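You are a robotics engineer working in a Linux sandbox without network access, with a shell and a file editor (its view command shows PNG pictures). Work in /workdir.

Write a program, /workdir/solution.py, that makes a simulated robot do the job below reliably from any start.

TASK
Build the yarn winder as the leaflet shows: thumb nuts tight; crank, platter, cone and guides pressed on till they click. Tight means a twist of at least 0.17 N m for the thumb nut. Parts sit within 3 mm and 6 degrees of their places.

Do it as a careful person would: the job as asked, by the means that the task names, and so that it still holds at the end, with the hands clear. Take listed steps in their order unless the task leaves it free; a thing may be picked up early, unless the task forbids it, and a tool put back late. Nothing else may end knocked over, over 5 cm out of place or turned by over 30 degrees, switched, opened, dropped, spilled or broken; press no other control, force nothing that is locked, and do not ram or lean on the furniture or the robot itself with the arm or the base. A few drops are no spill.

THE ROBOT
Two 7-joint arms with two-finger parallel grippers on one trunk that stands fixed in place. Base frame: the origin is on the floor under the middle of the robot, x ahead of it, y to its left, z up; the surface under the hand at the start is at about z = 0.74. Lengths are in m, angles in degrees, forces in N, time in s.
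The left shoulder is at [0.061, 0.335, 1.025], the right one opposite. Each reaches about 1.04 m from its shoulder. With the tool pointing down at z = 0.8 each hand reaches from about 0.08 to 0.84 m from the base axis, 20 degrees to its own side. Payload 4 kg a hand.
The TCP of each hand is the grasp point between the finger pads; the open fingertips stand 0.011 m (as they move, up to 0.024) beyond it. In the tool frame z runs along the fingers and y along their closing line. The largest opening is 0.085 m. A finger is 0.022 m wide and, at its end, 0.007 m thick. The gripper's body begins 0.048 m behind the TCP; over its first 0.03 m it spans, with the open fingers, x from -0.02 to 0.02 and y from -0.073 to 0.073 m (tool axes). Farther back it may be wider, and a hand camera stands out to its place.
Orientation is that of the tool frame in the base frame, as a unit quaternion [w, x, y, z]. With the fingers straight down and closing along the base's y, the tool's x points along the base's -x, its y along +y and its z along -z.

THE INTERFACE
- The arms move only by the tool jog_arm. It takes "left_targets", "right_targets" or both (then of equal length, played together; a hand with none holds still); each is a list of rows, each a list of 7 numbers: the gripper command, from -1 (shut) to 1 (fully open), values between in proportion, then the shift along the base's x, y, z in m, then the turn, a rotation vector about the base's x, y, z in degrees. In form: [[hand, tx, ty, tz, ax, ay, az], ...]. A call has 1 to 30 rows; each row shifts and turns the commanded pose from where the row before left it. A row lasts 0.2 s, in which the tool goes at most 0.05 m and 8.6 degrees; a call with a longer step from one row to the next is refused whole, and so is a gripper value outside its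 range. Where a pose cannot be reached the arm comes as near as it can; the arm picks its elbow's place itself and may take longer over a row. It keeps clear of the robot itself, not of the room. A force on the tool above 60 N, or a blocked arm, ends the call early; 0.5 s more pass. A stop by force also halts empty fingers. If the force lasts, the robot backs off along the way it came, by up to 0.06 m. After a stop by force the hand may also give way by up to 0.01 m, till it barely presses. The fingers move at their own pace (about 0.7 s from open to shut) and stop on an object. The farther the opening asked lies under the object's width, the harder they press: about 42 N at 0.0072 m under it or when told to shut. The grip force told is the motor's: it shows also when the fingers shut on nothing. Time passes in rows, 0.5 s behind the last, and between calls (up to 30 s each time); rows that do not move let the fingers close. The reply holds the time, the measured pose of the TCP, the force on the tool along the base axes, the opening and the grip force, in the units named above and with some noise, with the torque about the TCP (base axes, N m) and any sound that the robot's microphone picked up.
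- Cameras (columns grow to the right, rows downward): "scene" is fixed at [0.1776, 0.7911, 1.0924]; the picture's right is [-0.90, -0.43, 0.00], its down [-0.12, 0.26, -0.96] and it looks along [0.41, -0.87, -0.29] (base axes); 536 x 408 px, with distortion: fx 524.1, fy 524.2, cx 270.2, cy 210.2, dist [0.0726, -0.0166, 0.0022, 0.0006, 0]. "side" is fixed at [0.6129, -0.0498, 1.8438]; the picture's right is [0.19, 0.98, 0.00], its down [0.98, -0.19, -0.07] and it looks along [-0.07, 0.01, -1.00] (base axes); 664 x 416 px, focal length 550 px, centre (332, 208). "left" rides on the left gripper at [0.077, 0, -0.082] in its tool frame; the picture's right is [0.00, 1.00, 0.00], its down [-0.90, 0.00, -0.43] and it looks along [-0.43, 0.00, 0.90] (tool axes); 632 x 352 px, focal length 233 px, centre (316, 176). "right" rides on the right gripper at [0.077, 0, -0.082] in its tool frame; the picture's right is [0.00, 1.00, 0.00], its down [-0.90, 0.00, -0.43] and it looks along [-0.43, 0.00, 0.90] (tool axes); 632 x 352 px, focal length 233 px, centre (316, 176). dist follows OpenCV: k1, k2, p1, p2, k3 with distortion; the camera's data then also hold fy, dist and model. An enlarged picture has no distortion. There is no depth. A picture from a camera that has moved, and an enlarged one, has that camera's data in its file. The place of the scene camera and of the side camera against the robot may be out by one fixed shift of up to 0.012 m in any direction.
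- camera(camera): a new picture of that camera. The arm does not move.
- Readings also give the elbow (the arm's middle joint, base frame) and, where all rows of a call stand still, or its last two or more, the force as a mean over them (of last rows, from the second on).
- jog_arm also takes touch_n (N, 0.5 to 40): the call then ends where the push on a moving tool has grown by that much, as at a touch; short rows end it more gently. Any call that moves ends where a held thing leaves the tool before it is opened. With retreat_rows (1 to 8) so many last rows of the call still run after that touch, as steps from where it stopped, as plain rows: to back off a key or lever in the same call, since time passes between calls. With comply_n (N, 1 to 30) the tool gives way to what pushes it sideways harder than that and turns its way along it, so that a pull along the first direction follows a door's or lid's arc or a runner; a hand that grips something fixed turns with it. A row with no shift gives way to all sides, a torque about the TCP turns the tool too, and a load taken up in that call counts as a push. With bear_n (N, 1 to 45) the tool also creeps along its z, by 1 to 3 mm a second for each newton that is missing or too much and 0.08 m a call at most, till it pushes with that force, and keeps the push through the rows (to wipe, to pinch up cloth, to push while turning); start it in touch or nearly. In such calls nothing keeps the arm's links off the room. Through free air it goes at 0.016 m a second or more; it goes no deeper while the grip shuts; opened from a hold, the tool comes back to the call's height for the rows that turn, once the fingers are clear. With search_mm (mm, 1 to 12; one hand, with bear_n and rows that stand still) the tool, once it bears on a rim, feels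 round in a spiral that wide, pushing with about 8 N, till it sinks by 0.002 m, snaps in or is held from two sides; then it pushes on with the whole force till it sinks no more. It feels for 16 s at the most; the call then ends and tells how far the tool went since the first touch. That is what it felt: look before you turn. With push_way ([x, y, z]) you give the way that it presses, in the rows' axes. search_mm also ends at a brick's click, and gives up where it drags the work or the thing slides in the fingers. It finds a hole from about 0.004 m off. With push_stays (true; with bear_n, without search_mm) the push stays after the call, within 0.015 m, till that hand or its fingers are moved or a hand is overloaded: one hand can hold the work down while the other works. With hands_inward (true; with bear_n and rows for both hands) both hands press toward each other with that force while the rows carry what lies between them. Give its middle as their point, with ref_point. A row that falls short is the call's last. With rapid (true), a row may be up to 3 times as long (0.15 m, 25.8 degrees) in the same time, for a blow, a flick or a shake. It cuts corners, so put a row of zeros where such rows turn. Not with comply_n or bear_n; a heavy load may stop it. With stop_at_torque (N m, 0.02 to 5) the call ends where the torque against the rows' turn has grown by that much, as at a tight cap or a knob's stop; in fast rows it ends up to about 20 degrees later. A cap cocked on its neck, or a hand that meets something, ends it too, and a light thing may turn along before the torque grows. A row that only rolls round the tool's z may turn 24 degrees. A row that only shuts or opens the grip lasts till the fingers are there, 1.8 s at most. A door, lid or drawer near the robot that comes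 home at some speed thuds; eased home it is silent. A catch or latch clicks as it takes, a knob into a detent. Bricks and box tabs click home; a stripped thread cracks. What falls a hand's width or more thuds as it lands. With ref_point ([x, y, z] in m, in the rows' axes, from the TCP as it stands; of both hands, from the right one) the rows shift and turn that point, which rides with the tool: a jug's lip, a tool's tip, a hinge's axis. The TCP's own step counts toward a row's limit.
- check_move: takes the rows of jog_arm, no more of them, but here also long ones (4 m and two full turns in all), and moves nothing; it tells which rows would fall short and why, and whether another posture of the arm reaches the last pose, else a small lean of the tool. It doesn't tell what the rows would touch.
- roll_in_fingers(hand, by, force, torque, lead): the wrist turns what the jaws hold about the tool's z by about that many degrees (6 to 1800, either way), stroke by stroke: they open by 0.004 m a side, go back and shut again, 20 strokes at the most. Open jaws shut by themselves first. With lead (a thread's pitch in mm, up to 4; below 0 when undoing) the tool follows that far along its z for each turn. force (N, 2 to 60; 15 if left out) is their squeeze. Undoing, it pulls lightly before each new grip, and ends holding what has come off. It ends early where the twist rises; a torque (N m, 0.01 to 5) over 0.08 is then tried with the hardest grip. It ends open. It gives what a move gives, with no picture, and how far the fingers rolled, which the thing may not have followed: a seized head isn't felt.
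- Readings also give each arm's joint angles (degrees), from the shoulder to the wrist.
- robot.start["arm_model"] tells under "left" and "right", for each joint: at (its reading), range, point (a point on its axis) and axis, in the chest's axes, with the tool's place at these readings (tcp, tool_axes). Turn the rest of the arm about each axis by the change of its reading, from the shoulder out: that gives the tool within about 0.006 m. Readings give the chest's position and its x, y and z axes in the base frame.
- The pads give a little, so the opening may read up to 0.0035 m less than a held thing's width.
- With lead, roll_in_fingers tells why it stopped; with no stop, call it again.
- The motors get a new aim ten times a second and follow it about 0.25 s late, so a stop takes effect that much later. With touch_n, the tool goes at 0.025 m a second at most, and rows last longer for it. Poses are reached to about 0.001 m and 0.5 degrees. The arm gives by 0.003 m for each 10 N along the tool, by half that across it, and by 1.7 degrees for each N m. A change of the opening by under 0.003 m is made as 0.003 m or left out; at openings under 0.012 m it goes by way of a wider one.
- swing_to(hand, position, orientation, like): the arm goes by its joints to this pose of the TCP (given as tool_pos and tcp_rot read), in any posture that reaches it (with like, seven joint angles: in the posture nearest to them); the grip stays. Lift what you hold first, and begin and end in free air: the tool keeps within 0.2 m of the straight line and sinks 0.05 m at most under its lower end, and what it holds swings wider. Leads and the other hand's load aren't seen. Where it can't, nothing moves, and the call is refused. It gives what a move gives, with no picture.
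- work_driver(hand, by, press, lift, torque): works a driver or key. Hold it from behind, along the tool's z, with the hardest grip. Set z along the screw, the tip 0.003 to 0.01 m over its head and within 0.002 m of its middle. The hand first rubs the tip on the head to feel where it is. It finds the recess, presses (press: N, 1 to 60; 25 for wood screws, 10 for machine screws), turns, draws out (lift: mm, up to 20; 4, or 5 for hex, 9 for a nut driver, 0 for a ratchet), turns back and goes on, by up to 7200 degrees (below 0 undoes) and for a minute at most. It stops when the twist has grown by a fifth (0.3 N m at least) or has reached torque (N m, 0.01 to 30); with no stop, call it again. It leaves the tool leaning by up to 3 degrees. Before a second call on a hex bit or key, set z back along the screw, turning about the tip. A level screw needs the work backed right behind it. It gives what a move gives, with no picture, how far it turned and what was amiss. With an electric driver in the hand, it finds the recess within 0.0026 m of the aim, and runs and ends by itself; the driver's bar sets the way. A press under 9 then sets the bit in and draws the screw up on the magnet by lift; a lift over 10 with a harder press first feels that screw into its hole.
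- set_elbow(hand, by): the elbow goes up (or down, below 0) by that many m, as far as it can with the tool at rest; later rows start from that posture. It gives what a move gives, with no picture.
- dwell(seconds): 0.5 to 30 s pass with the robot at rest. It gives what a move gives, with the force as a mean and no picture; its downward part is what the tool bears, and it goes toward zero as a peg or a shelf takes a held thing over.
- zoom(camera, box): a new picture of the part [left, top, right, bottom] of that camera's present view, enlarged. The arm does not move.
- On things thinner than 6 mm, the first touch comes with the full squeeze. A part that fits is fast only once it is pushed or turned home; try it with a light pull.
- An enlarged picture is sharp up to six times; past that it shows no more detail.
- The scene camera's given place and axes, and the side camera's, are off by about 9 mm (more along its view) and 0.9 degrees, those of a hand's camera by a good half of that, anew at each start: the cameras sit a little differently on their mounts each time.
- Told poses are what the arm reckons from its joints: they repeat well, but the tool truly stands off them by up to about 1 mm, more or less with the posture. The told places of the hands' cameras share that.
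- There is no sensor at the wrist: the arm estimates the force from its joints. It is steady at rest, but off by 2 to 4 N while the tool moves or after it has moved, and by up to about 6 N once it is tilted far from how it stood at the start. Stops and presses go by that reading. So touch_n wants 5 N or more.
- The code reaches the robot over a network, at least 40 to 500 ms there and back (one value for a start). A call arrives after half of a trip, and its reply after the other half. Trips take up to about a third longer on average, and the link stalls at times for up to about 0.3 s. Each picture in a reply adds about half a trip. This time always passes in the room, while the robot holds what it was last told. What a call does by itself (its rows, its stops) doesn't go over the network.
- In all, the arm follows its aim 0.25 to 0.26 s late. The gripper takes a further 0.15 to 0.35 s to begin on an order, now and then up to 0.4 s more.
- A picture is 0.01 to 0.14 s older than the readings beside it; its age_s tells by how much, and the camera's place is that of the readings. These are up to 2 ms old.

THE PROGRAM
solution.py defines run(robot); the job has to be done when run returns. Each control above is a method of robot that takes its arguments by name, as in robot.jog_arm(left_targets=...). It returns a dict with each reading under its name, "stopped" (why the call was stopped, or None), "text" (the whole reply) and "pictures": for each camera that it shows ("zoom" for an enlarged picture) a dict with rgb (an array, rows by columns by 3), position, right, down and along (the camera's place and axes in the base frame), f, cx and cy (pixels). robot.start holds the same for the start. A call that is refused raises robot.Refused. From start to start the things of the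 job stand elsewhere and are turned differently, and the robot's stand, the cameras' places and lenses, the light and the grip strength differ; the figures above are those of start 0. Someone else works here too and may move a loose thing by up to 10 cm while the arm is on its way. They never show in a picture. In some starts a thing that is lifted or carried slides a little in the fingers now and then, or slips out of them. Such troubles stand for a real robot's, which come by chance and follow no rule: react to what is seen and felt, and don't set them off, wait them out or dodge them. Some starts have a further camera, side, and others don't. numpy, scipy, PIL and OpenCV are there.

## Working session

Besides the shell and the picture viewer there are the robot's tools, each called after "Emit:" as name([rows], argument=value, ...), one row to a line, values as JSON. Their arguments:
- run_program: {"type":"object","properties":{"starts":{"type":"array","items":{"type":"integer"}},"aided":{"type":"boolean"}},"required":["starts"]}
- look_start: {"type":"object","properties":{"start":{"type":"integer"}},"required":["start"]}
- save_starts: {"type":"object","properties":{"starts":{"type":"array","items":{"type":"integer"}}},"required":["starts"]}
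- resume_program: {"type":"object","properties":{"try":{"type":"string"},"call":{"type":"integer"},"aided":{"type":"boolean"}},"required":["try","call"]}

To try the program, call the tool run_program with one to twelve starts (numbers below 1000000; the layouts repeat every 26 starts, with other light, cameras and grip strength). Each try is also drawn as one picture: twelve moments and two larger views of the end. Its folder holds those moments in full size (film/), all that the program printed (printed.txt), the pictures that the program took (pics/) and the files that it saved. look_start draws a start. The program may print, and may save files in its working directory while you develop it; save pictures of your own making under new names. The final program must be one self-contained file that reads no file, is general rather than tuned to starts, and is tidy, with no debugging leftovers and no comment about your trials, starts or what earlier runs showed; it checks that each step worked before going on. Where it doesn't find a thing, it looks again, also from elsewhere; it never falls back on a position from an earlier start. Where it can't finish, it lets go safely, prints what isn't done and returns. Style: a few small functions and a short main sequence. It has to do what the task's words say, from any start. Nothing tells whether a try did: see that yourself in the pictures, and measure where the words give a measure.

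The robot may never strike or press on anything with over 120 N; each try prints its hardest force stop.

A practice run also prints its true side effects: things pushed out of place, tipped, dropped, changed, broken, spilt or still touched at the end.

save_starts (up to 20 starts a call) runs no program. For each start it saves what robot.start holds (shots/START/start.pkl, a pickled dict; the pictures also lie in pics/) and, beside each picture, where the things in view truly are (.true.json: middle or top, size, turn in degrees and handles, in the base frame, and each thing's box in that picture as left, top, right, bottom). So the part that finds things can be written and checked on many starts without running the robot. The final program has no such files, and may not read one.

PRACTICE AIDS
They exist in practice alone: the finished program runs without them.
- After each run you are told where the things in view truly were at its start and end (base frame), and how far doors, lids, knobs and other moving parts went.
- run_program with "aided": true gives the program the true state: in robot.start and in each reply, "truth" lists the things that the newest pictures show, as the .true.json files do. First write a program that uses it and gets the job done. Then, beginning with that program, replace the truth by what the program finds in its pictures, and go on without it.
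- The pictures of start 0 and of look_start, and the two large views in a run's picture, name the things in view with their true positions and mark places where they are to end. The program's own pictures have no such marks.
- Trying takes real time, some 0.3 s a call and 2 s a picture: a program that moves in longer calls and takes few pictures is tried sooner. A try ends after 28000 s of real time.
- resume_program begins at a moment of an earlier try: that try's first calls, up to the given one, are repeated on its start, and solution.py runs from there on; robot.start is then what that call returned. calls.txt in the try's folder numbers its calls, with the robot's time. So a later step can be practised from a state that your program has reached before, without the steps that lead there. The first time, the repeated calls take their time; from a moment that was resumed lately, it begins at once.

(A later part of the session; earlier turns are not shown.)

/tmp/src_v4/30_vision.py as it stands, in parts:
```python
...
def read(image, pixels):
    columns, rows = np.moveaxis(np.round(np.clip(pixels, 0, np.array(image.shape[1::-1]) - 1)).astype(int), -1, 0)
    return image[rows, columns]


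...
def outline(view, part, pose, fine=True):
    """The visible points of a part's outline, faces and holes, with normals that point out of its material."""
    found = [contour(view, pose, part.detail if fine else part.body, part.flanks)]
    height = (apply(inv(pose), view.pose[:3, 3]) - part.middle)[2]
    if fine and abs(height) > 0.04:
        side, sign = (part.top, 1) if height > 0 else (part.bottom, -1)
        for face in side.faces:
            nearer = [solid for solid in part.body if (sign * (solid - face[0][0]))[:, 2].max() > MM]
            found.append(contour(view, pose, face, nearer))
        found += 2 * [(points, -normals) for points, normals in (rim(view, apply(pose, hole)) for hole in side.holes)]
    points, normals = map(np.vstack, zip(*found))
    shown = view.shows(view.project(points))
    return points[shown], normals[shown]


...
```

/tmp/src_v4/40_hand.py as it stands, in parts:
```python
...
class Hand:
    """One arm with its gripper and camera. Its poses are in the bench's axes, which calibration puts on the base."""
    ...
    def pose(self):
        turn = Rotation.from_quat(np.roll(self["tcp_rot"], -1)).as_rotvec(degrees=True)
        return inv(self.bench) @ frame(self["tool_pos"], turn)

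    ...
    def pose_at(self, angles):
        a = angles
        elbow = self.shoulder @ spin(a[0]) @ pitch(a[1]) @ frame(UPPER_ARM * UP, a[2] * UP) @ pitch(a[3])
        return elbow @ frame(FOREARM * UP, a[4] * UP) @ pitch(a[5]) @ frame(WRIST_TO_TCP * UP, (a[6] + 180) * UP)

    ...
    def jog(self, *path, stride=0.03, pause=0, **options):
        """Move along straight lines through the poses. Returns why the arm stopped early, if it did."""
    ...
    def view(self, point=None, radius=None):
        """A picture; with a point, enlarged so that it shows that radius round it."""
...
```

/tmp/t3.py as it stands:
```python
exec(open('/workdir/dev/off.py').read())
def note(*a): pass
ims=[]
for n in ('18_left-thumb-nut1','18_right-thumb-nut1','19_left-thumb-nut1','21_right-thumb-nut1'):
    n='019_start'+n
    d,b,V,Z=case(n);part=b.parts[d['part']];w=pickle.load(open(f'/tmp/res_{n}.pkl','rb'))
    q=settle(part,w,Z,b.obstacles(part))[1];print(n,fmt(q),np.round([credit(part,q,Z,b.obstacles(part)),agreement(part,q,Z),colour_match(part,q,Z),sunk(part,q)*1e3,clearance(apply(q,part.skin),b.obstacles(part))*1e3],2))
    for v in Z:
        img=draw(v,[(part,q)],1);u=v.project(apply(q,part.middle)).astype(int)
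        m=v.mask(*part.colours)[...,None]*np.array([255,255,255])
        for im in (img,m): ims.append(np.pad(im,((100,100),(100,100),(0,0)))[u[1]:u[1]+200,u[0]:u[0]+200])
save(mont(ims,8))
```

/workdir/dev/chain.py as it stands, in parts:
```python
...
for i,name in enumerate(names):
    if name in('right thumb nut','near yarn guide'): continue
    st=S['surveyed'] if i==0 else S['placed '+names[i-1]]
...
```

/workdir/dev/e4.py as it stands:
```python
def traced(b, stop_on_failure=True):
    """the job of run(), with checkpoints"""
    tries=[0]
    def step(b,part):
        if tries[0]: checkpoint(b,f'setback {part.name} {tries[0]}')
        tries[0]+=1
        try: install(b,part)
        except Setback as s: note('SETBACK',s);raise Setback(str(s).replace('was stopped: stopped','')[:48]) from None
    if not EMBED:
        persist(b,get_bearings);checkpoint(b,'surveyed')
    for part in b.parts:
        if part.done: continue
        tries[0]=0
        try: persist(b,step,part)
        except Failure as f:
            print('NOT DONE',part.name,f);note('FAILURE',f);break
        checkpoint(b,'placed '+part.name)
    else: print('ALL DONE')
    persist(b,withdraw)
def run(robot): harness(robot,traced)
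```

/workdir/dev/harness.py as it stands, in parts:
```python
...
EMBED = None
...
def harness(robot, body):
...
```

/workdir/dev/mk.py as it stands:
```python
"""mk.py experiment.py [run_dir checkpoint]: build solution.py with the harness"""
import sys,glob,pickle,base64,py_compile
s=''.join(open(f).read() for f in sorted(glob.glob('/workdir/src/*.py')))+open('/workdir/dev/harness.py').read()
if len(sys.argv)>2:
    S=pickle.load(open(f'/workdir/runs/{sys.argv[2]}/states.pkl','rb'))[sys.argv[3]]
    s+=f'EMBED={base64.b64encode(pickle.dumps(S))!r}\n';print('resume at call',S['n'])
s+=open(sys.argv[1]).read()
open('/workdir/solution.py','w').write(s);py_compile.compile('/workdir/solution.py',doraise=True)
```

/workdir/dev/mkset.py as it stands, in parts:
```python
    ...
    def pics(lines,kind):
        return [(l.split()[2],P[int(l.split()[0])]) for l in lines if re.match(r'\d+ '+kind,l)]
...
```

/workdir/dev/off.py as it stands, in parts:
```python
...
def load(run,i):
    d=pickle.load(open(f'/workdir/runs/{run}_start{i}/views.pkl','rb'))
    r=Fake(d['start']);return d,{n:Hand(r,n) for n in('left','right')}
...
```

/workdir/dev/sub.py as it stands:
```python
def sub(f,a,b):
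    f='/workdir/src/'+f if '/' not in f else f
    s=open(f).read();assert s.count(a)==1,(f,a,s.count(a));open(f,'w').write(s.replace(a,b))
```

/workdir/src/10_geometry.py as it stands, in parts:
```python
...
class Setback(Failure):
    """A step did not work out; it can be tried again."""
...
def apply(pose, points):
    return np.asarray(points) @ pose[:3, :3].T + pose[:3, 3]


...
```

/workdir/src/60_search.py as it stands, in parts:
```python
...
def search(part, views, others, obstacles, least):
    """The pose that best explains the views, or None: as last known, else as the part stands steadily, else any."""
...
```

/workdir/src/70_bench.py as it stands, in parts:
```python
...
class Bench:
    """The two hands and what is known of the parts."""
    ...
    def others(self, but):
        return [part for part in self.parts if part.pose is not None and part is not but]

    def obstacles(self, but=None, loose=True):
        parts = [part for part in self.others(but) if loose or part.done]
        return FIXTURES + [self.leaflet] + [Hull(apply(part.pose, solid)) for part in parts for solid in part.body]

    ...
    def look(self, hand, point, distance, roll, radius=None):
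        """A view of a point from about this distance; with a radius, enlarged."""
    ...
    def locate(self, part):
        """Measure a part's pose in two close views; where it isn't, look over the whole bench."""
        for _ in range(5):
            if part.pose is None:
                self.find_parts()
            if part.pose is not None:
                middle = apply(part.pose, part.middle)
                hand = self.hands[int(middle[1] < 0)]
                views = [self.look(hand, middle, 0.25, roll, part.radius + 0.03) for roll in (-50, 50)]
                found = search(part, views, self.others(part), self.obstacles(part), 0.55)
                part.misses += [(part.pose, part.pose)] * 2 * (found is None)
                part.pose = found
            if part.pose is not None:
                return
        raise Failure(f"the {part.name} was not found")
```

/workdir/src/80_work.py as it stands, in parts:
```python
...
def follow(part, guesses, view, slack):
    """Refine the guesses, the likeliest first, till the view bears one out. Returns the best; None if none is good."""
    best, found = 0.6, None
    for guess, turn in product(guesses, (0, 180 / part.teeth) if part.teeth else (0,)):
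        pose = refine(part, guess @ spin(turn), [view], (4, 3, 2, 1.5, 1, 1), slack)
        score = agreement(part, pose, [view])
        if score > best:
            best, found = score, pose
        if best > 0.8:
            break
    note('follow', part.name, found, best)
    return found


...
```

View /tmp/a.png

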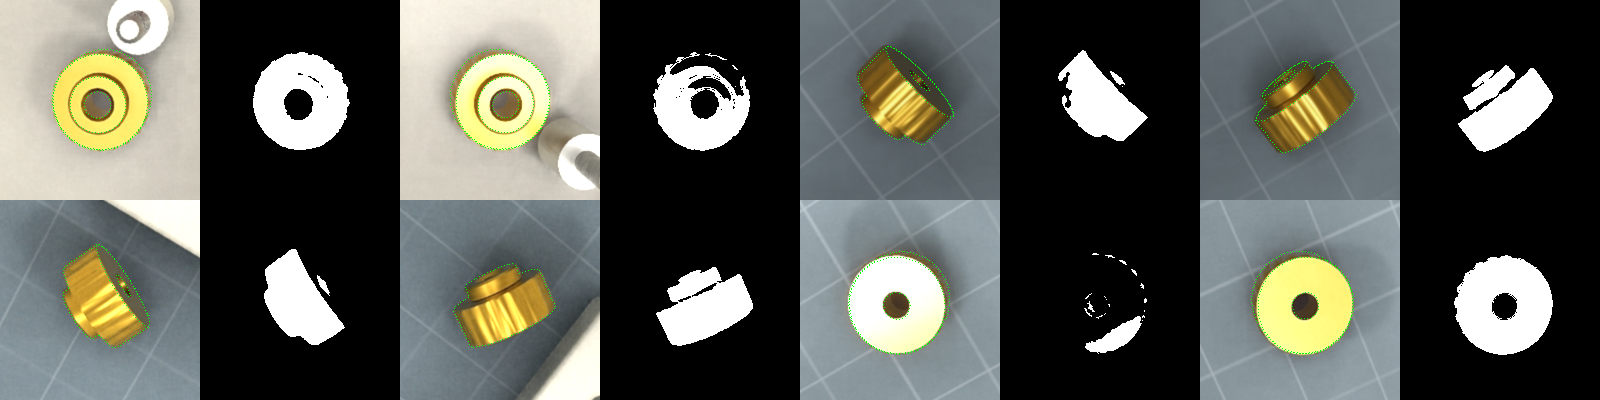

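```bash
cd /workdir; export OMP_NUM_THREADS=1; cat > /tmp/ed.py <<'EOF'
exec(open('/workdir/dev/sub.py').read())
sub('30_vision.py','''    height = (apply(inv(pose), view.pose[:3, 3]) - part.middle)[2]
    if fine and abs(height) > 0.04:
        side, sign = (part.top, 1) if height > 0 else (part.bottom, -1)
''','''    sight = apply(inv(pose), view.pose[:3, 3]) - part.middle
    if fine and abs(sight[2]) > 0.45 * norm(sight):
        side, sign = (part.top, 1) if sight[2] > 0 else (part.bottom, -1)
''')
sub('70_bench.py','''                views = [self.look(hand, middle, 0.25, roll, part.radius + 0.03) for roll in (-50, 50)]
                found = search(part, views, self.others(part), self.obstacles(part), 0.55)
''','''                turn = (0, 35, -35)[len(part.misses) % 3]
                views = [self.look(hand, middle, 0.25, roll + turn, part.radius + 0.03) for roll in (-50, 50)]
                found = search(part, views, self.others(part), self.obstacles(part), 0.5)
''')
sub('80_work.py','best, found = 0.6, None','best, found = 0.6 - 0.02 * min(len(part.misses), 5), None')
EOF
python3 /tmp/ed.py; python3 /tmp/t3.py; cat /tmp/c1.txt | tail -1; cat > dev/e6.py <<'EOF'
import zlib
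exec_marker=1
def dropping(b):
    R=b.hands[0].robot
    rng=np.random.default_rng(zlib.crc32(R.start['pictures']['left']['rgb'].tobytes()) if not EMBED else 1)
    dropped=set();armed=[None]
    plain_travel=Bench.travel;plain_swing=Hand.swing
    def travel(s,hand,goal):
        armed[0]=goal if hand.load and hand.load.name not in dropped and hand.load.name in DROP else None
        return plain_travel(s,hand,goal)
    def swing(s,start,end):
        if armed[0] is not None and s.load and (norm((s.pose_at(end)-armed[0])[:2,3])<0.05 or rng.random()<0.3):
            armed[0]=None;dropped.add(s.load.name)
            u=rng.choice([rng.uniform(0.2,1),rng.uniform(0.85,1)])
            mid=start+(end-start)*max(u-0.12,0.02)
            plain_swing(s,start,mid)
            s.grip=1.0
            s.jog(s.pose_at(start+(end-start)*min(u+0.15,1)),stride=0.02,pause=4)
            s.grip=-1.0;s.jog(pause=2)
            note('DROPPED',s.load.name,u)
            raise Setback('dropped '+s.load.name)
        plain_swing(s,start,end)
    Bench.travel=travel;Hand.swing=swing
    traced(b)
DROP=['gear plate','right thumb nut','crank','platter','far yarn guide']
def run(robot): harness(robot,dropping)
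EOF
sed -i '/exec_marker/d' dev/e6.py; cat dev/e4.py dev/e6.py > /tmp/e46.py; python3 dev/mk.py /tmp/e46.py; (timeout 280 python3 dev/chain.py 3 > /tmp/ch.txt &); timeout 280 python3 dev/chain.py 4 | grep -E 'BAD|nut' | cut -c1-200;  grep -E 'BAD|nut' /tmp/ch.txt | cut -c1-200
```

```text
019_start18_left-thumb-nut1 [3.1, 100.7, 13.2] z[0.2, -0.4] t179.6 h173.8 [ 0.72  0.78  0.7   0.89 -0.89]
019_start18_right-thumb-nut1 [22.1, -206.1, -4.3] z[8.7, -81.3] t90.0 h-171.3 [ 0.72  0.81  0.66  0.46 -0.3 ]
019_start19_left-thumb-nut1 [45.2, 168.2, -4.4] z[-26.9, -63.0] t90.8 h-29.2 [ 0.77  0.84  0.7   0.75 -0.75]
019_start21_right-thumb-nut1 [12.1, -201.0, -17.0] z[-0.0, 0.0] t0.0 h9.8 [ 0.66  0.85  0.45  0.97 -0.97]
start19_far-yarn-guide1 [247.8, 225.8, 77.2] z[-24.2, -3.7] t155.4 h45.3 | old [  93.5 -375.9  -18. ] 0.0 any 0.57 (19572, 19) 107s
```

```bash
cd /workdir; export OMP_NUM_THREADS=1; sed -i "s/    if name in('right thumb nut','near yarn guide'): continue/    if name in('right thumb nut','near yarn guide') or (len(sys.argv)>2 and sys.argv[2] not in name): continue/" dev/chain.py; (timeout 400 python3 dev/chain.py 3 nut > /tmp/ch.txt 2>&1 &); timeout 400 python3 dev/chain.py 4 nut 2>&1| cut -c1-220; sleep 20; cut -c1-220 /tmp/ch.txt
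```

```text
ok  left thumb nut [147.8, 10.2, -16.0] z[0.0, 0.0] t0.0 h-8.6 ['direct l w24.5 c1.4'] 10s
ok  left thumb nut [-188.5, 96.6, -26.0] z[0.0, 0.0] t0.0 h135.5 ['direct l w24.5 c1.0'] 7s
ok  left thumb nut [92.7, -292.9, -16.0] z[0.0, 0.0] t0.0 h-46.2 ['direct r w24.5 c1.0'] 6s
ok  left thumb nut [-7.9, 362.0, -3.8] z[-81.8, 8.2] t90.0 h171.8 ['direct l w24.5 c3.2'] 5s
ok  left thumb nut [-52.1, 260.1, -3.8] z[84.3, -5.7] t90.0 h-5.7 ['direct l w24.5 c3.0'] 5s
ok  left thumb nut [-75.8, 422.0, -3.8] z[64.4, -25.6] t90.0 h-25.6 ['direct l w24.5 c3.0'] 6s
ok  left thumb nut [-150.7, 98.0, -12.0] z[-0.0, -0.0] t180.0 h73.8 ['stop r w24.5 c6.6 -> t90', 'direct r w24.5 c3.0'] 68s
ok  left thumb nut [147.7, 149.1, -2.0] z[0.0, 0.0] t180.0 h-132.0 ['stop l w24.5 c6.6 -> t90', 'direct l w24.5 c3.0'] 49s
ok  left thumb nut [153.8, -135.1, -2.0] z[0.0, 0.0] t180.0 h-99.4 ['stop l w24.5 c6.6 -> t90', 'direct l w24.5 c3.0'] 57s
ok  left thumb nut [-186.6, -236.9, -26.0] z[0.0, 0.0] t0.0 h-71.5 ['direct r w24.5 c1.0'] 7s
ok  left thumb nut [7.0, -365.3, -16.0] z[0.0, 0.0] t0.0 h155.9 ['direct r w24.5 c1.0'] 6s
ok  left thumb nut [-175.7, -97.9, -26.0] z[0.0, 0.0] t0.0 h-174.0 ['direct l w24.5 c1.0'] 7s
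ok  left thumb nut [51.5, -186.6, -3.8] z[89.5, 0.5] t90.0 h0.5 ['direct r w24.5 c3.2'] 8s
BAD left thumb nut [159.6, -181.4, -3.8] z[-23.0, 67.0] t90.0 h113.0 ['NONE'] 22s
ok  left thumb nut [81.6, -422.7, -3.8] z[-15.5, -74.5] t90.0 h-105.5 ['direct r w24.5 c2.5'] 9s
ok  left thumb nut [-74.0, -368.2, -2.0] z[-0.0, -0.0] t180.0 h57.8 ['stop r w24.5 c6.6 -> t90', 'direct r w24.5 c3.0'] 44s
ok  left thumb nut [-103.7, 217.6, -2.0] z[-0.0, -0.0] t180.0 h80.0 ['stop l w24.5 c6.6 -> t90', 'direct l w24.5 c3.0'] 48s
BAD left thumb nut [-134.7, 296.9, -12.0] z[-0.0, -0.0] t180.0 h56.8 ['NONE'] 20s
```

```bash
cd /workdir; cp -r src /tmp/src_v5; cat dev/e4.py dev/e6.py > /tmp/e46.py; python3 dev/mk.py /tmp/e46.py
```

```text
(no output)
```

Emit:
run_program(starts=[3,6,7,13,14,22,23,25])

```text
start 3: the program ran to its end; ended at 3044 s after 942 calls; force stops 0; side effects: none; picture: runs/020_start3/film.png
truly, at the start (base frame, m): large gear middle [0.476, -0.159, 0.775], turned -151.0 degrees; idler gear middle [0.755, 0.371, 0.76], turned -121.0 degrees; small gear middle [0.486, 0.038, 0.775], turned -171.0 degrees; gear plate middle [0.723, 0.052, 0.765], turned -90.0 degrees; thumb nut middle [0.639, 0.372, 0.757], turned 59.0 degrees; yarn guide middle [0.683, 0.435, 0.803], turned -90.0 degrees; thumb nut middle [0.62, -0.307, 0.757], turned 25.0 degrees; yarn guide middle [0.683, -0.315, 0.803], turned -90.0 degrees; crank middle [0.545, -0.311, 0.761], turned 126.0 degrees; platter middle [0.46, 0.207, 0.759], turned -9.0 degrees; winding cone middle [0.688, -0.123, 0.768], turned -173.0 degrees; pink tray middle [0.558, -0.495, 0.751], turned 0.0 degrees; winder base middle [0.588, 0.06, 0.779], turned -90.0 degrees; yarn winder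 board middle [0.623, 0.06, 0.753], turned -90.0 degrees; yarn winder leaflet middle [0.872, 0.087, 0.873], turned -90.0 degrees
truly, at the end (base frame, m): large gear middle [0.589, 0.0, 0.793], turned -152.0 degrees; idler gear middle [0.589, 0.057, 0.778], turned -167.0 degrees; small gear middle [0.589, 0.097, 0.793], turned 179.0 degrees; gear plate middle [0.589, 0.042, 0.792], turned -90.0 degrees; thumb nut middle [0.589, 0.138, 0.802], turned -8.0 degrees; yarn guide middle [0.633, 0.199, 0.803], turned -135.0 degrees; thumb nut middle [0.588, -0.054, 0.802], turned -3.0 degrees; yarn guide middle [0.683, -0.315, 0.803], turned -90.0 degrees; crank middle [0.589, -0.022, 0.831], turned -90.0 degrees; platter middle [0.589, 0.097, 0.825], turned -21.0 degrees; winding cone middle [0.589, 0.097, 0.871], turned 108.0 degrees; pincushion middle [0.328, -0.7, 0.757], turned -90.0 degrees; pink tray middle [0.559, -0.545, 0.751], turned -19.0 degrees
Setback: dropped gear plate.
Setback: dropped right thumb nut.
Setback: dropped crank.
Setback: dropped platter.
Setback: dropped far yarn guide.
Setback: the far yarn guide can be neither taken nor push.
Setback: the far yarn guide is not where it should be.
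Setback: the far yarn guide can be neither taken nor push.
Setback: the far yarn guide can be neither taken nor push.
Setback: the far yarn guide can be neither taken nor push.
Setback: the far yarn guide can be neither taken nor push.
Setback: the far yarn guide needs another hold.
Setback: the far yarn guide is not where it should be.
Setback: the far yarn guide can be neither taken nor push.
NOT DONE far yarn guide there were too many setbacks

start 6: the program ran to its end; ended at 3867 s after 1250 calls; force stops 0; side effects: none; picture: runs/020_start6/film.png
truly, at the start (base frame, m): large gear middle [0.462, -0.207, 0.773], turned -167.0 degrees; idler gear middle [0.772, 0.339, 0.76], turned 28.0 degrees; small gear middle [0.514, 0.228, 0.775], turned 70.0 degrees; gear plate middle [0.723, 0.002, 0.765], turned -90.0 degrees; thumb nut middle [0.616, 0.451, 0.749], turned -112.0 degrees; yarn guide middle [0.683, 0.385, 0.803], turned -90.0 degrees; thumb nut middle [0.619, -0.282, 0.757], turned -78.0 degrees; yarn guide middle [0.683, -0.365, 0.803], turned -90.0 degrees; crank middle [0.524, -0.37, 0.761], turned -71.0 degrees; platter middle [0.52, 0.393, 0.769], turned -75.0 degrees; winding cone middle [0.695, -0.176, 0.768], turned 75.0 degrees; winder base middle [0.588, 0.01, 0.779], turned -90.0 degrees; yarn winder board middle [0.623, 0.01, 0.753], turned -90.0 degrees; pink tray middle [0.558, -0.545, 0.751], turned 0.0 degrees
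truly, at the end (base frame, m): large gear middle [0.588, -0.05, 0.793], turned 179.0 degrees; idler gear middle [0.589, 0.008, 0.778], turned -15.0 degrees; small gear middle [0.589, 0.048, 0.793], turned 65.0 degrees; gear plate middle [0.588, -0.007, 0.792], turned -90.0 degrees; thumb nut middle [0.589, 0.088, 0.802], turned 104.0 degrees; yarn guide middle [0.727, 0.211, 0.756], turned -120.0 degrees; thumb nut middle [0.588, -0.104, 0.802], turned -92.0 degrees; yarn guide middle [0.683, -0.365, 0.803], turned -90.0 degrees; crank middle [0.588, -0.071, 0.831], turned -91.0 degrees; platter middle [0.589, 0.048, 0.825], turned -100.0 degrees; winding cone middle [0.589, 0.048, 0.871], turned 124.0 degrees; pink tray middle [0.558, -0.545, 0.751], turned 0.0 degrees; pincushion middle [0.328, -0.75, 0.757], turned -90.0 degrees
Setback: dropped gear plate.
Setback: the left thumb nut cannot be put down as it is h.
Setback: dropped right thumb nut.
Setback: dropped crank.
Setback: the platter is not where it should be.
Setback: dropped platter.
Setback: dropped far yarn guide.
Setback: the far yarn guide is not where it should be.
Setback: the far yarn guide can be neither taken nor push.
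Setback: the far yarn guide can be neither taken nor push.
Setback: the far yarn guide can be neither taken nor push.
Setback: the fingers did not close on the far yarn guide.
Setback: the far yarn guide needs another hold.
Setback: the far yarn guide is not where it should be.
Setback: the far yarn guide is not where it should be.
NOT DONE far yarn guide the far yarn guide was not found

start 7: the program ran to its end; ended at 2485 s after 948 calls; force stops 0; side effects: none; picture: runs/020_start7/film.png
truly, at the start (base frame, m): large gear middle [0.575, -0.223, 0.775], turned -18.0 degrees; idler gear middle [0.841, 0.301, 0.755], turned -80.0 degrees; small gear middle [0.536, -0.077, 0.775], turned 52.0 degrees; gear plate middle [0.773, 0.002, 0.765], turned -90.0 degrees; thumb nut middle [0.671, 0.374, 0.757], turned -16.0 degrees; yarn guide middle [0.733, 0.385, 0.803], turned -90.0 degrees; thumb nut middle [0.746, -0.314, 0.757], turned -166.0 degrees; yarn guide middle [0.733, -0.365, 0.803], turned -90.0 degrees; crank middle [0.601, -0.398, 0.761], turned -96.0 degrees; platter middle [0.566, 0.308, 0.769], turned 142.0 degrees; winding cone middle [0.777, -0.206, 0.768], turned 128.0 degrees; pink tray middle [0.608, -0.545, 0.751], turned 0.0 degrees; winder base middle [0.638, 0.01, 0.779], turned -90.0 degrees; yarn winder board middle [0.673, 0.01, 0.753], turned -90.0 degrees
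truly, at the end (base frame, m): large gear middle [0.639, -0.049, 0.793], turned -4.0 degrees; idler gear middle [0.639, 0.008, 0.778], turned -61.0 degrees; small gear middle [0.639, 0.048, 0.793], turned 60.0 degrees; gear plate middle [0.64, -0.007, 0.792], turned -90.0 degrees; thumb nut middle [0.639, 0.089, 0.802], turned -58.0 degrees; yarn guide middle [0.675, 0.133, 0.807], turned 171.0 degrees; thumb nut middle [0.639, -0.103, 0.802], turned -164.0 degrees; yarn guide middle [0.603, 0.133, 0.807], turned -34.0 degrees; crank middle [0.639, -0.07, 0.831], turned -90.0 degrees; platter middle [0.639, 0.048, 0.825], turned 134.0 degrees; winding cone middle [0.639, 0.048, 0.871], turned 130.0 degrees; pincushion middle [0.378, -0.75, 0.757], turned -90.0 degrees; pink tray middle [0.608, -0.545, 0.751], turned 0.0 degrees
Setback: the idler gear is not where it should be.
Setback: dropped gear plate.
Setback: dropped right thumb nut.
Setback: dropped crank.
Setback: dropped platter.
Setback: dropped far yarn guide.
Setback: the far yarn guide cannot be put down as it is h.
Setback: the far yarn guide is not on its seat.
ALL DONE

start 13: the program ran to its end; ended at 2893 s after 896 calls; force stops 0; side effects: none; picture: runs/020_start13/film.png
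truly, at the start (base frame, m): large gear middle [0.529, -0.467, 0.775], turned -180.0 degrees; idler gear middle [0.743, 0.321, 0.76], turned 168.0 degrees; small gear middle [0.57, 0.351, 0.775], turned 163.0 degrees; gear plate middle [0.723, -0.048, 0.765], turned -90.0 degrees; thumb nut middle [0.593, 0.27, 0.757], turned -4.0 degrees; yarn guide middle [0.683, 0.335, 0.803], turned -90.0 degrees; thumb nut middle [0.739, -0.33, 0.757], turned -36.0 degrees; yarn guide middle [0.683, -0.415, 0.803], turned -90.0 degrees; crank middle [0.522, -0.375, 0.761], turned 108.0 degrees; platter middle [0.536, 0.169, 0.769], turned -122.0 degrees; winding cone middle [0.656, -0.24, 0.768], turned -32.0 degrees; winder base middle [0.588, -0.04, 0.779], turned -90.0 degrees; yarn winder board middle [0.623, -0.04, 0.753], turned -90.0 degrees; yarn winder leaflet middle [0.874, -0.042, 0.873], turned -89.0 degrees; pink tray middle [0.558, -0.595, 0.751], turned 0.0 degrees
truly, at the end (base frame, m): large gear middle [0.588, -0.1, 0.793], turned -133.0 degrees; idler gear middle [0.589, -0.042, 0.778], turned 141.0 degrees; small gear middle [0.589, -0.002, 0.793], turned 120.0 degrees; gear plate middle [0.589, -0.058, 0.792], turned -90.0 degrees; thumb nut middle [0.589, 0.038, 0.802], turned -80.0 degrees; yarn guide middle [0.73, 0.162, 0.756], turned -118.0 degrees; thumb nut middle [0.589, -0.154, 0.802], turned -66.0 degrees; yarn guide middle [0.683, -0.415, 0.803], turned -90.0 degrees; crank middle [0.588, -0.121, 0.831], turned -91.0 degrees; platter middle [0.589, -0.002, 0.825], turned 128.0 degrees; winding cone middle [0.589, -0.002, 0.871], turned 159.0 degrees; pink tray middle [0.558, -0.595, 0.751], turned 0.0 degrees; pincushion middle [0.328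, -0.8, 0.757], turned -90.0 degrees
Setback: dropped gear plate.
Setback: dropped right thumb nut.
Setback: dropped crank.
Setback: dropped platter.
Setback: dropped far yarn guide.
Setback: the far yarn guide needs another hold.
Setback: the far yarn guide can be neither taken nor push.
Setback: the far yarn guide can be neither taken nor push.
Setback: the far yarn guide can be neither taken nor push.
Setback: the far yarn guide can be neither taken nor push.
Setback: the far yarn guide can be neither taken nor push.
Setback: the far yarn guide can be neither taken nor push.
Setback: the far yarn guide can be neither taken nor push.
Setback: the far yarn guide can be neither taken nor push.
NOT DONE far yarn guide there were too many setbacks

start 14: the program ran to its end; ended at 2174 s after 822 calls; force stops 0; side effects: none; picture: runs/020_start14/film.png
truly, at the start (base frame, m): large gear middle [0.548, -0.43, 0.773], turned -46.0 degrees; idler gear middle [0.7, 0.22, 0.76], turned -177.0 degrees; small gear middle [0.476, 0.338, 0.775], turned -29.0 degrees; gear plate middle [0.723, 0.002, 0.765], turned -90.0 degrees; thumb nut middle [0.692, 0.476, 0.747], turned -150.0 degrees; yarn guide middle [0.683, 0.385, 0.803], turned -90.0 degrees; thumb nut middle [0.75, -0.294, 0.757], turned 23.0 degrees; yarn guide middle [0.683, -0.365, 0.803], turned -90.0 degrees; crank middle [0.572, -0.212, 0.761], turned 63.0 degrees; platter middle [0.563, 0.364, 0.769], turned 119.0 degrees; winding cone middle [0.683, -0.205, 0.795], turned -90.0 degrees; winder base middle [0.588, 0.01, 0.779], turned -90.0 degrees; yarn winder board middle [0.623, 0.01, 0.753], turned -90.0 degrees; yarn winder leaflet middle [0.871, 0.091, 0.873],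 turned -90.0 degrees
truly, at the end (base frame, m): large gear middle [0.589, -0.05, 0.793], turned 73.0 degrees; idler gear middle [0.589, 0.008, 0.778], turned 149.0 degrees; small gear middle [0.59, 0.047, 0.793], turned -42.0 degrees; gear plate middle [0.59, -0.007, 0.792], turned -90.0 degrees; thumb nut middle [0.59, 0.088, 0.802], turned 97.0 degrees; yarn guide middle [0.626, 0.132, 0.807], turned 71.0 degrees; thumb nut middle [0.589, -0.104, 0.802], turned -83.0 degrees; yarn guide middle [0.554, 0.132, 0.807], turned -1.0 degrees; crank middle [0.589, -0.071, 0.831], turned -91.0 degrees; platter middle [0.59, 0.047, 0.825], turned 78.0 degrees; winding cone middle [0.59, 0.047, 0.871], turned -78.0 degrees; pink tray middle [0.558, -0.545, 0.751], turned 0.0 degrees; pincushion middle [0.328, -0.75, 0.757], turned -90.0 degrees
Setback: dropped gear plate.
Setback: the right arm  (right hand): the held thing left.
Setback: dropped right thumb nut.
Setback: the right arm  in row 7 (right hand): the held t.
Setback: dropped platter.
Setback: dropped far yarn guide.
Setback: the far yarn guide is not on its seat.
ALL DONE

start 22: the program ran to its end; ended at 1453 s after 487 calls; force stops 0; side effects: none; picture: runs/020_start22/film.png
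truly, at the start (base frame, m): large gear middle [0.511, -0.295, 0.773], turned -116.0 degrees; idler gear middle [0.819, 0.435, 0.76], turned -6.0 degrees; small gear middle [0.526, 0.26, 0.775], turned -120.0 degrees; gear plate middle [0.773, 0.002, 0.765], turned -90.0 degrees; thumb nut middle [0.693, 0.232, 0.757], turned -84.0 degrees; yarn guide middle [0.733, 0.385, 0.803], turned -90.0 degrees; thumb nut middle [0.647, -0.406, 0.757], turned 178.0 degrees; yarn guide middle [0.733, -0.365, 0.803], turned -90.0 degrees; crank middle [0.614, -0.237, 0.761], turned -180.0 degrees; platter middle [0.597, 0.365, 0.769], turned -33.0 degrees; winding cone middle [0.774, -0.18, 0.768], turned 155.0 degrees; winder base middle [0.638, 0.01, 0.779], turned -90.0 degrees; yarn winder board middle [0.673, 0.01, 0.753], turned -90.0 degrees; pink tray middle [0.608, -0.545, 0.751], turned 0.0 degrees
truly, at the end (base frame, m): large gear middle [0.638, -0.05, 0.793], turned -15.0 degrees; idler gear middle [0.638, 0.008, 0.778], turned -64.0 degrees; small gear middle [0.638, 0.047, 0.793], turned -150.0 degrees; gear plate middle [0.639, -0.007, 0.792], turned -90.0 degrees; thumb nut middle [0.638, 0.088, 0.802], turned -104.0 degrees; yarn guide middle [0.733, 0.385, 0.803], turned -90.0 degrees; thumb nut middle [0.823, 0.252, 0.762], turned 33.0 degrees; yarn guide middle [0.733, -0.365, 0.803], turned -90.0 degrees; crank middle [0.614, -0.237, 0.761], turned -180.0 degrees; platter middle [0.597, 0.365, 0.769], turned -33.0 degrees; winding cone middle [0.771, -0.187, 0.767], turned -121.0 degrees; pincushion middle [0.378, -0.75, 0.757], turned -90.0 degrees; pink tray middle [0.608, -0.545, 0.751], turned 0.0 degrees
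Setback: dropped gear plate.
Setback: the right arm  in row 6 (right hand): the held t.
Setback: dropped right thumb nut.
Setback: the left arm  (left hand): the held thing left t.
Setback: the right thumb nut can be neither taken nor pus.
Setback: the right thumb nut can be neither taken nor pus.
Setback: the right thumb nut can be neither taken nor pus.
Setback: the right thumb nut can be neither taken nor pus.
Setback: the right thumb nut can be neither taken nor pus.
Setback: the right thumb nut can be neither taken nor pus.
Setback: the right thumb nut can be neither taken nor pus.
NOT DONE right thumb nut there were too many setbacks

start 23: the program ran to its end; ended at 6293 s after 1891 calls; force stops 0; side effects: none; picture: runs/020_start23/film.png
truly, at the start (base frame, m): large gear middle [0.477, -0.304, 0.775], turned 62.0 degrees; idler gear middle [0.649, 0.183, 0.76], turned 147.0 degrees; small gear middle [0.521, 0.18, 0.775], turned 3.0 degrees; gear plate middle [0.723, -0.048, 0.765], turned -90.0 degrees; thumb nut middle [0.637, 0.312, 0.757], turned 36.0 degrees; yarn guide middle [0.683, 0.335, 0.803], turned -90.0 degrees; thumb nut middle [0.76, -0.293, 0.757], turned 65.0 degrees; yarn guide middle [0.683, -0.415, 0.803], turned -90.0 degrees; crank middle [0.493, -0.405, 0.761], turned 25.0 degrees; platter middle [0.531, 0.308, 0.769], turned 2.0 degrees; winding cone middle [0.736, -0.23, 0.768], turned 89.0 degrees; pink tray middle [0.558, -0.595, 0.751], turned 0.0 degrees; winder base middle [0.588, -0.04, 0.779], turned -90.0 degrees; yarn winder board middle [0.623, -0.04, 0.753], turned -90.0 degrees
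truly, at the end (base frame, m): large gear middle [0.589, -0.1, 0.793], turned 105.0 degrees; idler gear middle [0.588, -0.043, 0.778], turned 96.0 degrees; small gear middle [0.589, -0.003, 0.793], turned 19.0 degrees; gear plate middle [0.59, -0.058, 0.792], turned -90.0 degrees; thumb nut middle [0.589, 0.038, 0.802], turned -2.0 degrees; yarn guide middle [0.625, 0.082, 0.807], turned -134.0 degrees; thumb nut middle [0.589, -0.154, 0.802], turned 131.0 degrees; yarn guide middle [0.553, 0.082, 0.807], turned -45.0 degrees; crank middle [0.588, -0.122, 0.831], turned -92.0 degrees; platter middle [0.589, -0.003, 0.825], turned -126.0 degrees; winding cone middle [0.589, -0.003, 0.871], turned -160.0 degrees; pink tray middle [0.558, -0.595, 0.751], turned 0.0 degrees; pincushion middle [0.328, -0.8, 0.757], turned -90.0 degrees
Setback: dropped gear plate.
Setback: the gear plate can be neither taken nor pushed f.
Setback: the gear plate can be neither taken nor pushed f.
Setback: no hold was found for the gear plate.
Setback: no hold was found for the gear plate.
Setback: the left arm  in row 5 (left hand): the held thi.
Setback: dropped right thumb nut.
Setback: the right arm  (right hand): the held thing left.
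Setback: dropped platter.
Setback: dropped far yarn guide.
Setback: the far yarn guide is not where it should be.
Setback: the far yarn guide cannot be put down as it is h.
Setback: the left arm  (left hand): the held thing left t.
Setback: the far yarn guide is not on its seat.
ALL DONE

start 25: the program ran to its end; ended at 2439 s after 921 calls; force stops 0; side effects: none; picture: runs/020_start25/film.png
truly, at the start (base frame, m): large gear middle [0.478, -0.143, 0.775], turned -17.0 degrees; idler gear middle [0.754, 0.443, 0.76], turned 78.0 degrees; small gear middle [0.487, 0.452, 0.775], turned 102.0 degrees; gear plate middle [0.723, 0.102, 0.765], turned -90.0 degrees; thumb nut middle [0.609, 0.336, 0.757], turned 37.0 degrees; yarn guide middle [0.683, 0.485, 0.803], turned -90.0 degrees; thumb nut middle [0.722, -0.181, 0.757], turned 46.0 degrees; yarn guide middle [0.683, -0.265, 0.803], turned -90.0 degrees; crank middle [0.495, -0.031, 0.761], turned 98.0 degrees; platter middle [0.572, 0.47, 0.769], turned -172.0 degrees; winding cone middle [0.668, -0.088, 0.768], turned 52.0 degrees; winder base middle [0.588, 0.11, 0.779], turned -90.0 degrees; yarn winder board middle [0.623, 0.11, 0.753], turned -90.0 degrees; pink tray middle [0.558, -0.445, 0.751], turned 0.0 degrees
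truly, at the end (base frame, m): large gear middle [0.589, 0.05, 0.793], turned -19.0 degrees; idler gear middle [0.589, 0.107, 0.778], turned 41.0 degrees; small gear middle [0.589, 0.147, 0.793], turned 60.0 degrees; gear plate middle [0.589, 0.091, 0.792], turned -90.0 degrees; thumb nut middle [0.589, 0.188, 0.802], turned 46.0 degrees; yarn guide middle [0.625, 0.232, 0.807], turned -44.0 degrees; thumb nut middle [0.589, -0.004, 0.802], turned 14.0 degrees; yarn guide middle [0.553, 0.232, 0.807], turned 40.0 degrees; crank middle [0.589, 0.029, 0.831], turned -90.0 degrees; platter middle [0.589, 0.147, 0.825], turned -135.0 degrees; winding cone middle [0.589, 0.147, 0.871], turned -80.0 degrees; pincushion middle [0.328, -0.65, 0.757], turned -90.0 degrees; pink tray middle [0.558, -0.445, 0.751], turned 0.0 degrees
Setback: dropped gear plate.
Setback: dropped right thumb nut.
Setback: dropped crank.
Setback: dropped platter.
Setback: the winding cone is not fast.
Setback: dropped far yarn guide.
Setback: the near yarn guide is not where it should be.
ALL DONE
```

```bash
cd /workdir; for s in 3 6 13; do echo == $s; awk '/DROPPED far/{f=1} f' runs/020_start$s/log.txt | grep -E '# (search far|plan|shove|SETBACK|follow)' | sed 's/far yarn guide/G/' | cut -c5-125 | head -24; done; echo; awk -F'->' '/->/{split($2,a,/[][,]/); if (a[3]+0<-440 && a[4]+0<150) print}' runs/020_start3/log.txt | cut -c1-150 | head
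```

```text
== 3
 SETBACK dropped G
 search G [17.6, -117.0, 38.9] z[-1.8, 79.7] t100.1 h-142.2 any 0.65
 search G None any 0.5
 search G [-13.5, -132.5, 16.0] z[-0.9, 71.9] t71.9 h96.8 any 0.58
 search G [-13.9, -111.3, 68.4] z[-1.1, 60.4] t119.6 h-173.6 any 0.63
 SETBACK the G can be neither taken nor pushed free
 search G [-15.5, -19.3, 22.2] z[0.6, -65.0] t65.0 h-83.4 any 0.51
 shove G right [-31.0, -78.2, 52.9] z[24.0, -0.0] t156.0 h47.6 [-0.08  0.08  0.  ]
 search G [95.7, -374.2, -16.7] z[-0.3, -0.3] t0.5 h-7.1 stands 0.87
 search G [15.4, -115.8, 58.8] z[0.3, 74.6] t105.4 h-74.7 any 0.54
 plan G stopover left 16 [0.0, 21.6, 92.4] z[-0.0, -80.0] t80.0 h90.0 3.96
 follow G None 0.54
 SETBACK the G is not where it should be
 search G None any 0.5
 search G [14.9, -139.2, 12.4] z[-0.1, 78.5] t78.5 h131.4 any 0.65
 search G [15.7, -22.8, 45.9] z[0.2, -69.0] t111.0 h153.9 any 0.57
 SETBACK the G can be neither taken nor pushed free
 search G [16.0, -20.7, 34.4] z[-0.3, -87.5] t92.5 h12.8 any 0.53
 SETBACK the G can be neither taken nor pushed free
 search G [15.8, -21.5, 42.4] z[0.1, -83.1] t96.9 h90.0 any 0.58
 SETBACK the G can be neither taken nor pushed free
 search G [15.8, -21.7, 44.9] z[-0.0, -82.1] t97.9 h172.9 any 0.55
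 SETBACK the G can be neither taken nor pushed free
 search G [14.8, -110.4, 90.5] z[0.9, 53.3] t126.6 h-96.3 any 0.58
== 6
 SETBACK dropped G
 search G [14.8, -20.1, 15.6] z[-0.3, -86.6] t86.6 h-32.0 any 0.67
 search G None any 0.5
 search G [-17.8, -14.7, 41.1] z[2.7, -74.8] t105.0 h75.2 any 0.57
 search G [-15.1, -127.1, 31.0] z[0.3, 84.2] t84.2 h-177.7 any 0.54
 plan G direct right 16 [0.0, 18.7, 103.1] z[-0.0, -70.0] t110.0 h-90.0 1.4
 follow G None 0.54
 SETBACK the G is not where it should be
 search G None any 0.5
 search G [16.8, -117.0, 33.8] z[-2.8, 80.5] t99.0 h-17.7 any 0.67
 search G [16.3, -20.3, 34.5] z[-0.2, -86.6] t93.4 h12.6 any 0.53
 SETBACK the G can be neither taken nor pushed free
 search G None any 0.5
 search G [15.6, -29.7, 23.4] z[-1.4, -81.9] t98.0 h118.1 any 0.69
 search G None any 0.5
 search G [-15.8, 4.4, 23.8] z[0.6, -84.0] t84.1 h-52.6 any 0.61
 search G None any 0.5
 search G [26.8, -27.4, 63.7] z[-10.4, -55.2] t122.8 h84.9 any 0.65
 search G [16.3, -29.5, 31.3] z[-0.2, -77.7] t102.3 h172.0 any 0.57
 SETBACK the G can be neither taken nor pushed free
 search G [15.8, -115.9, 36.4] z[0.2, 79.9] t100.1 h-91.7 any 0.51
 SETBACK the G can be neither taken nor pushed free
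 search G [15.5, -127.0, 31.8] z[0.3, 88.2] t91.8 h-178.0 any 0.54
 plan G stopover right 16 [0.0, 23.9, 91.8] z[-0.0, -70.0] t70.0 h90.0 6.02
== 13
 SETBACK dropped G
 search G [16.0, -20.8, 32.7] z[-0.9, -83.1] t96.9 h123.1 any 0.66
 search G None any 0.5
 search G [-16.2, -126.3, 32.9] z[1.3, 84.2] t95.7 h-60.8 any 0.61
 search G None any 0.5
 search G [17.6, -129.0, 38.9] z[-3.2, 79.9] t99.5 h-59.2 any 0.63
 search G None any 0.5
 search G [15.2, -125.6, 25.4] z[1.1, 70.6] t70.6 h74.3 any 0.68
 search G [15.7, -127.8, 29.3] z[-0.0, 86.0] t86.0 h1.4 any 0.55
 plan G direct right 16 [-0.0, -19.9, 100.2] z[0.0, 90.0] t90.0 h90.0 2.49
 follow G [15.3, -127.6, 37.4] z[0.3, 89.2] t89.3 h-0.2 0.67
 SETBACK the G needs another hold
 search G None any 0.5
 search G [-16.1, -126.4, 30.7] z[0.1, 81.2] t81.2 h64.8 any 0.63
 search G [-15.2, -125.4, 30.7] z[0.1, 86.3] t86.3 h155.8 any 0.55
 SETBACK the G can be neither taken nor pushed free
 search G [-15.0, -127.7, 29.1] z[-0.1, 87.5] t87.5 h176.5 any 0.62
 SETBACK the G can be neither taken nor pushed free
 search G [-14.9, -127.7, 29.3] z[-0.1, 86.3] t86.3 h-0.5 any 0.61
 SETBACK the G can be neither taken nor pushed free
 search G [-15.1, -127.7, 28.7] z[0.1, 85.2] t85.2 h45.3 any 0.61
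 SETBACK the G can be neither taken nor pushed free
 search G [-15.0, -127.7, 28.8] z[-0.1, 86.6] t86.6 h176.3 any 0.6
 SETBACK the G can be neither taken nor pushed free

346 986s swing_to r  -> [-35.0, -473.5, 134.1] t12.1 h-149.6 F [-0.5, 0.8, 1.1] T [-0.27, -0.09, 0.08] o84.8 g0  
347 988s dwell r seconds=0.5 -> [-35.1, -473.7, 134.1] t12.1 h-149.6 F [-0.5, 0.8, 1.3] T [-0.26, -0.1, 0.07] o84.8 g0  
349 994s swing_to r  -> [-37.3, -488.7, 134.3] t12.1 h-51.0 F [-1.3, 0.8, 1.1] T [-0.13, -0.13, 0.0] o84.8 g0  
350 995s dwell r seconds=0.5 -> [-37.3, -488.6, 134.2] t12.1 h-51.0 F [-1.4, 0.9, 1.2] T [-0.13, -0.14, 0.0] o84.8 g0  
352 1008s swing_to r  -> [1.4, -484.0, 52.5] t0.2 h-172.3 F [-0.8, 1.2, 1.3] T [-0.19, -0.1, 0.08] o84.8 g0  
353 1009s jog_arm r rows=1 g1.00 [0.0, 0.0, 0.0] [0.0, 0.0, 0.0] -> [1.4, -484.1, 52.5] t0.2 h-172.3 F [-0.8, 1.0, 1.2] T [-0.18, -0.1, 0.08] o84.8 g0
355 1011s jog_arm r rows=2 g-0.12 [0.0, 0.0, 0.0] [0.0, 0.0, 0.0] -> [1.4, -484.0, 52.6] t0.2 h-172.3 F [-0.8, 1.1, 1.2] T [-0.19, -0.1, 0.08] o37.5 g
356 1012s jog_arm r rows=2 g-0.12 [-0.7, 0.5, -20.9] [0.0, -0.0, -1.5] -> [1.1, -483.2, 31.9] t0.2 h-173.9 F [-0.7, 1.1, 2.4] T [-0.19, -0.21, 0.02] o
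357 1015s jog_arm r touch_n=8 rows=11 g-0.12 [0.0, 0.0, -30.0] [0.0, 0.0, 0.0] -> [1.5, -483.4, 2.1] t0.2 h-173.9 F [-1.6, 1.3, 1.2] T [-0.32, -0.31, 
358 1017s jog_arm r rows=2 g-1.00 [0.0, 0.0, 0.0] [0.0, 0.0, 0.0] -> [1.3, -483.5, 2.0] t0.2 h-173.9 F [-1.6, 1.5, 1.3] T [-0.33, -0.26, 0.24] o24.8 g
```

```bash
cd /workdir; cat > dev/lastz.py <<'EOF'
"""lastz.py run:n ... : those pictures (n<0: the last zoom before the end)"""
import sys,pickle,cv2,numpy as np
ims=[]
for a in sys.argv[1:]:
    r,n=a.split(':');P=pickle.load(open(f'/workdir/runs/{r}/pics.pkl','rb'));ks=sorted(P)
    k=int(n) if int(n)>0 else ks[int(n)]
    im=cv2.resize(P[k]['rgb'],(480,267),interpolation=cv2.INTER_AREA);cv2.putText(im,f'{r[4:]}:{k}',(4,14),0,0.5,(255,255,0));ims.append(im)
ims+=[np.zeros_like(ims[0])]*(-len(ims)%3)
cv2.imwrite('/tmp/a.png',np.vstack([np.hstack(ims[k:k+3]) for k in range(0,len(ims),3)])[...,::-1])
EOF
for s in 3 6 13; do awk '/DROPPED far/{f=1} f' runs/020_start$s/log.txt | grep zoom | head -1; done | awk 'BEGIN{split("3 6 13",s)}{printf "020_start%s:%s ",s[NR],$1}' > /tmp/args; python3 dev/lastz.py $(cat /tmp/args) 020_start3:-1 020_start13:-1 020_start22:-1
```

```text
(no output)
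```

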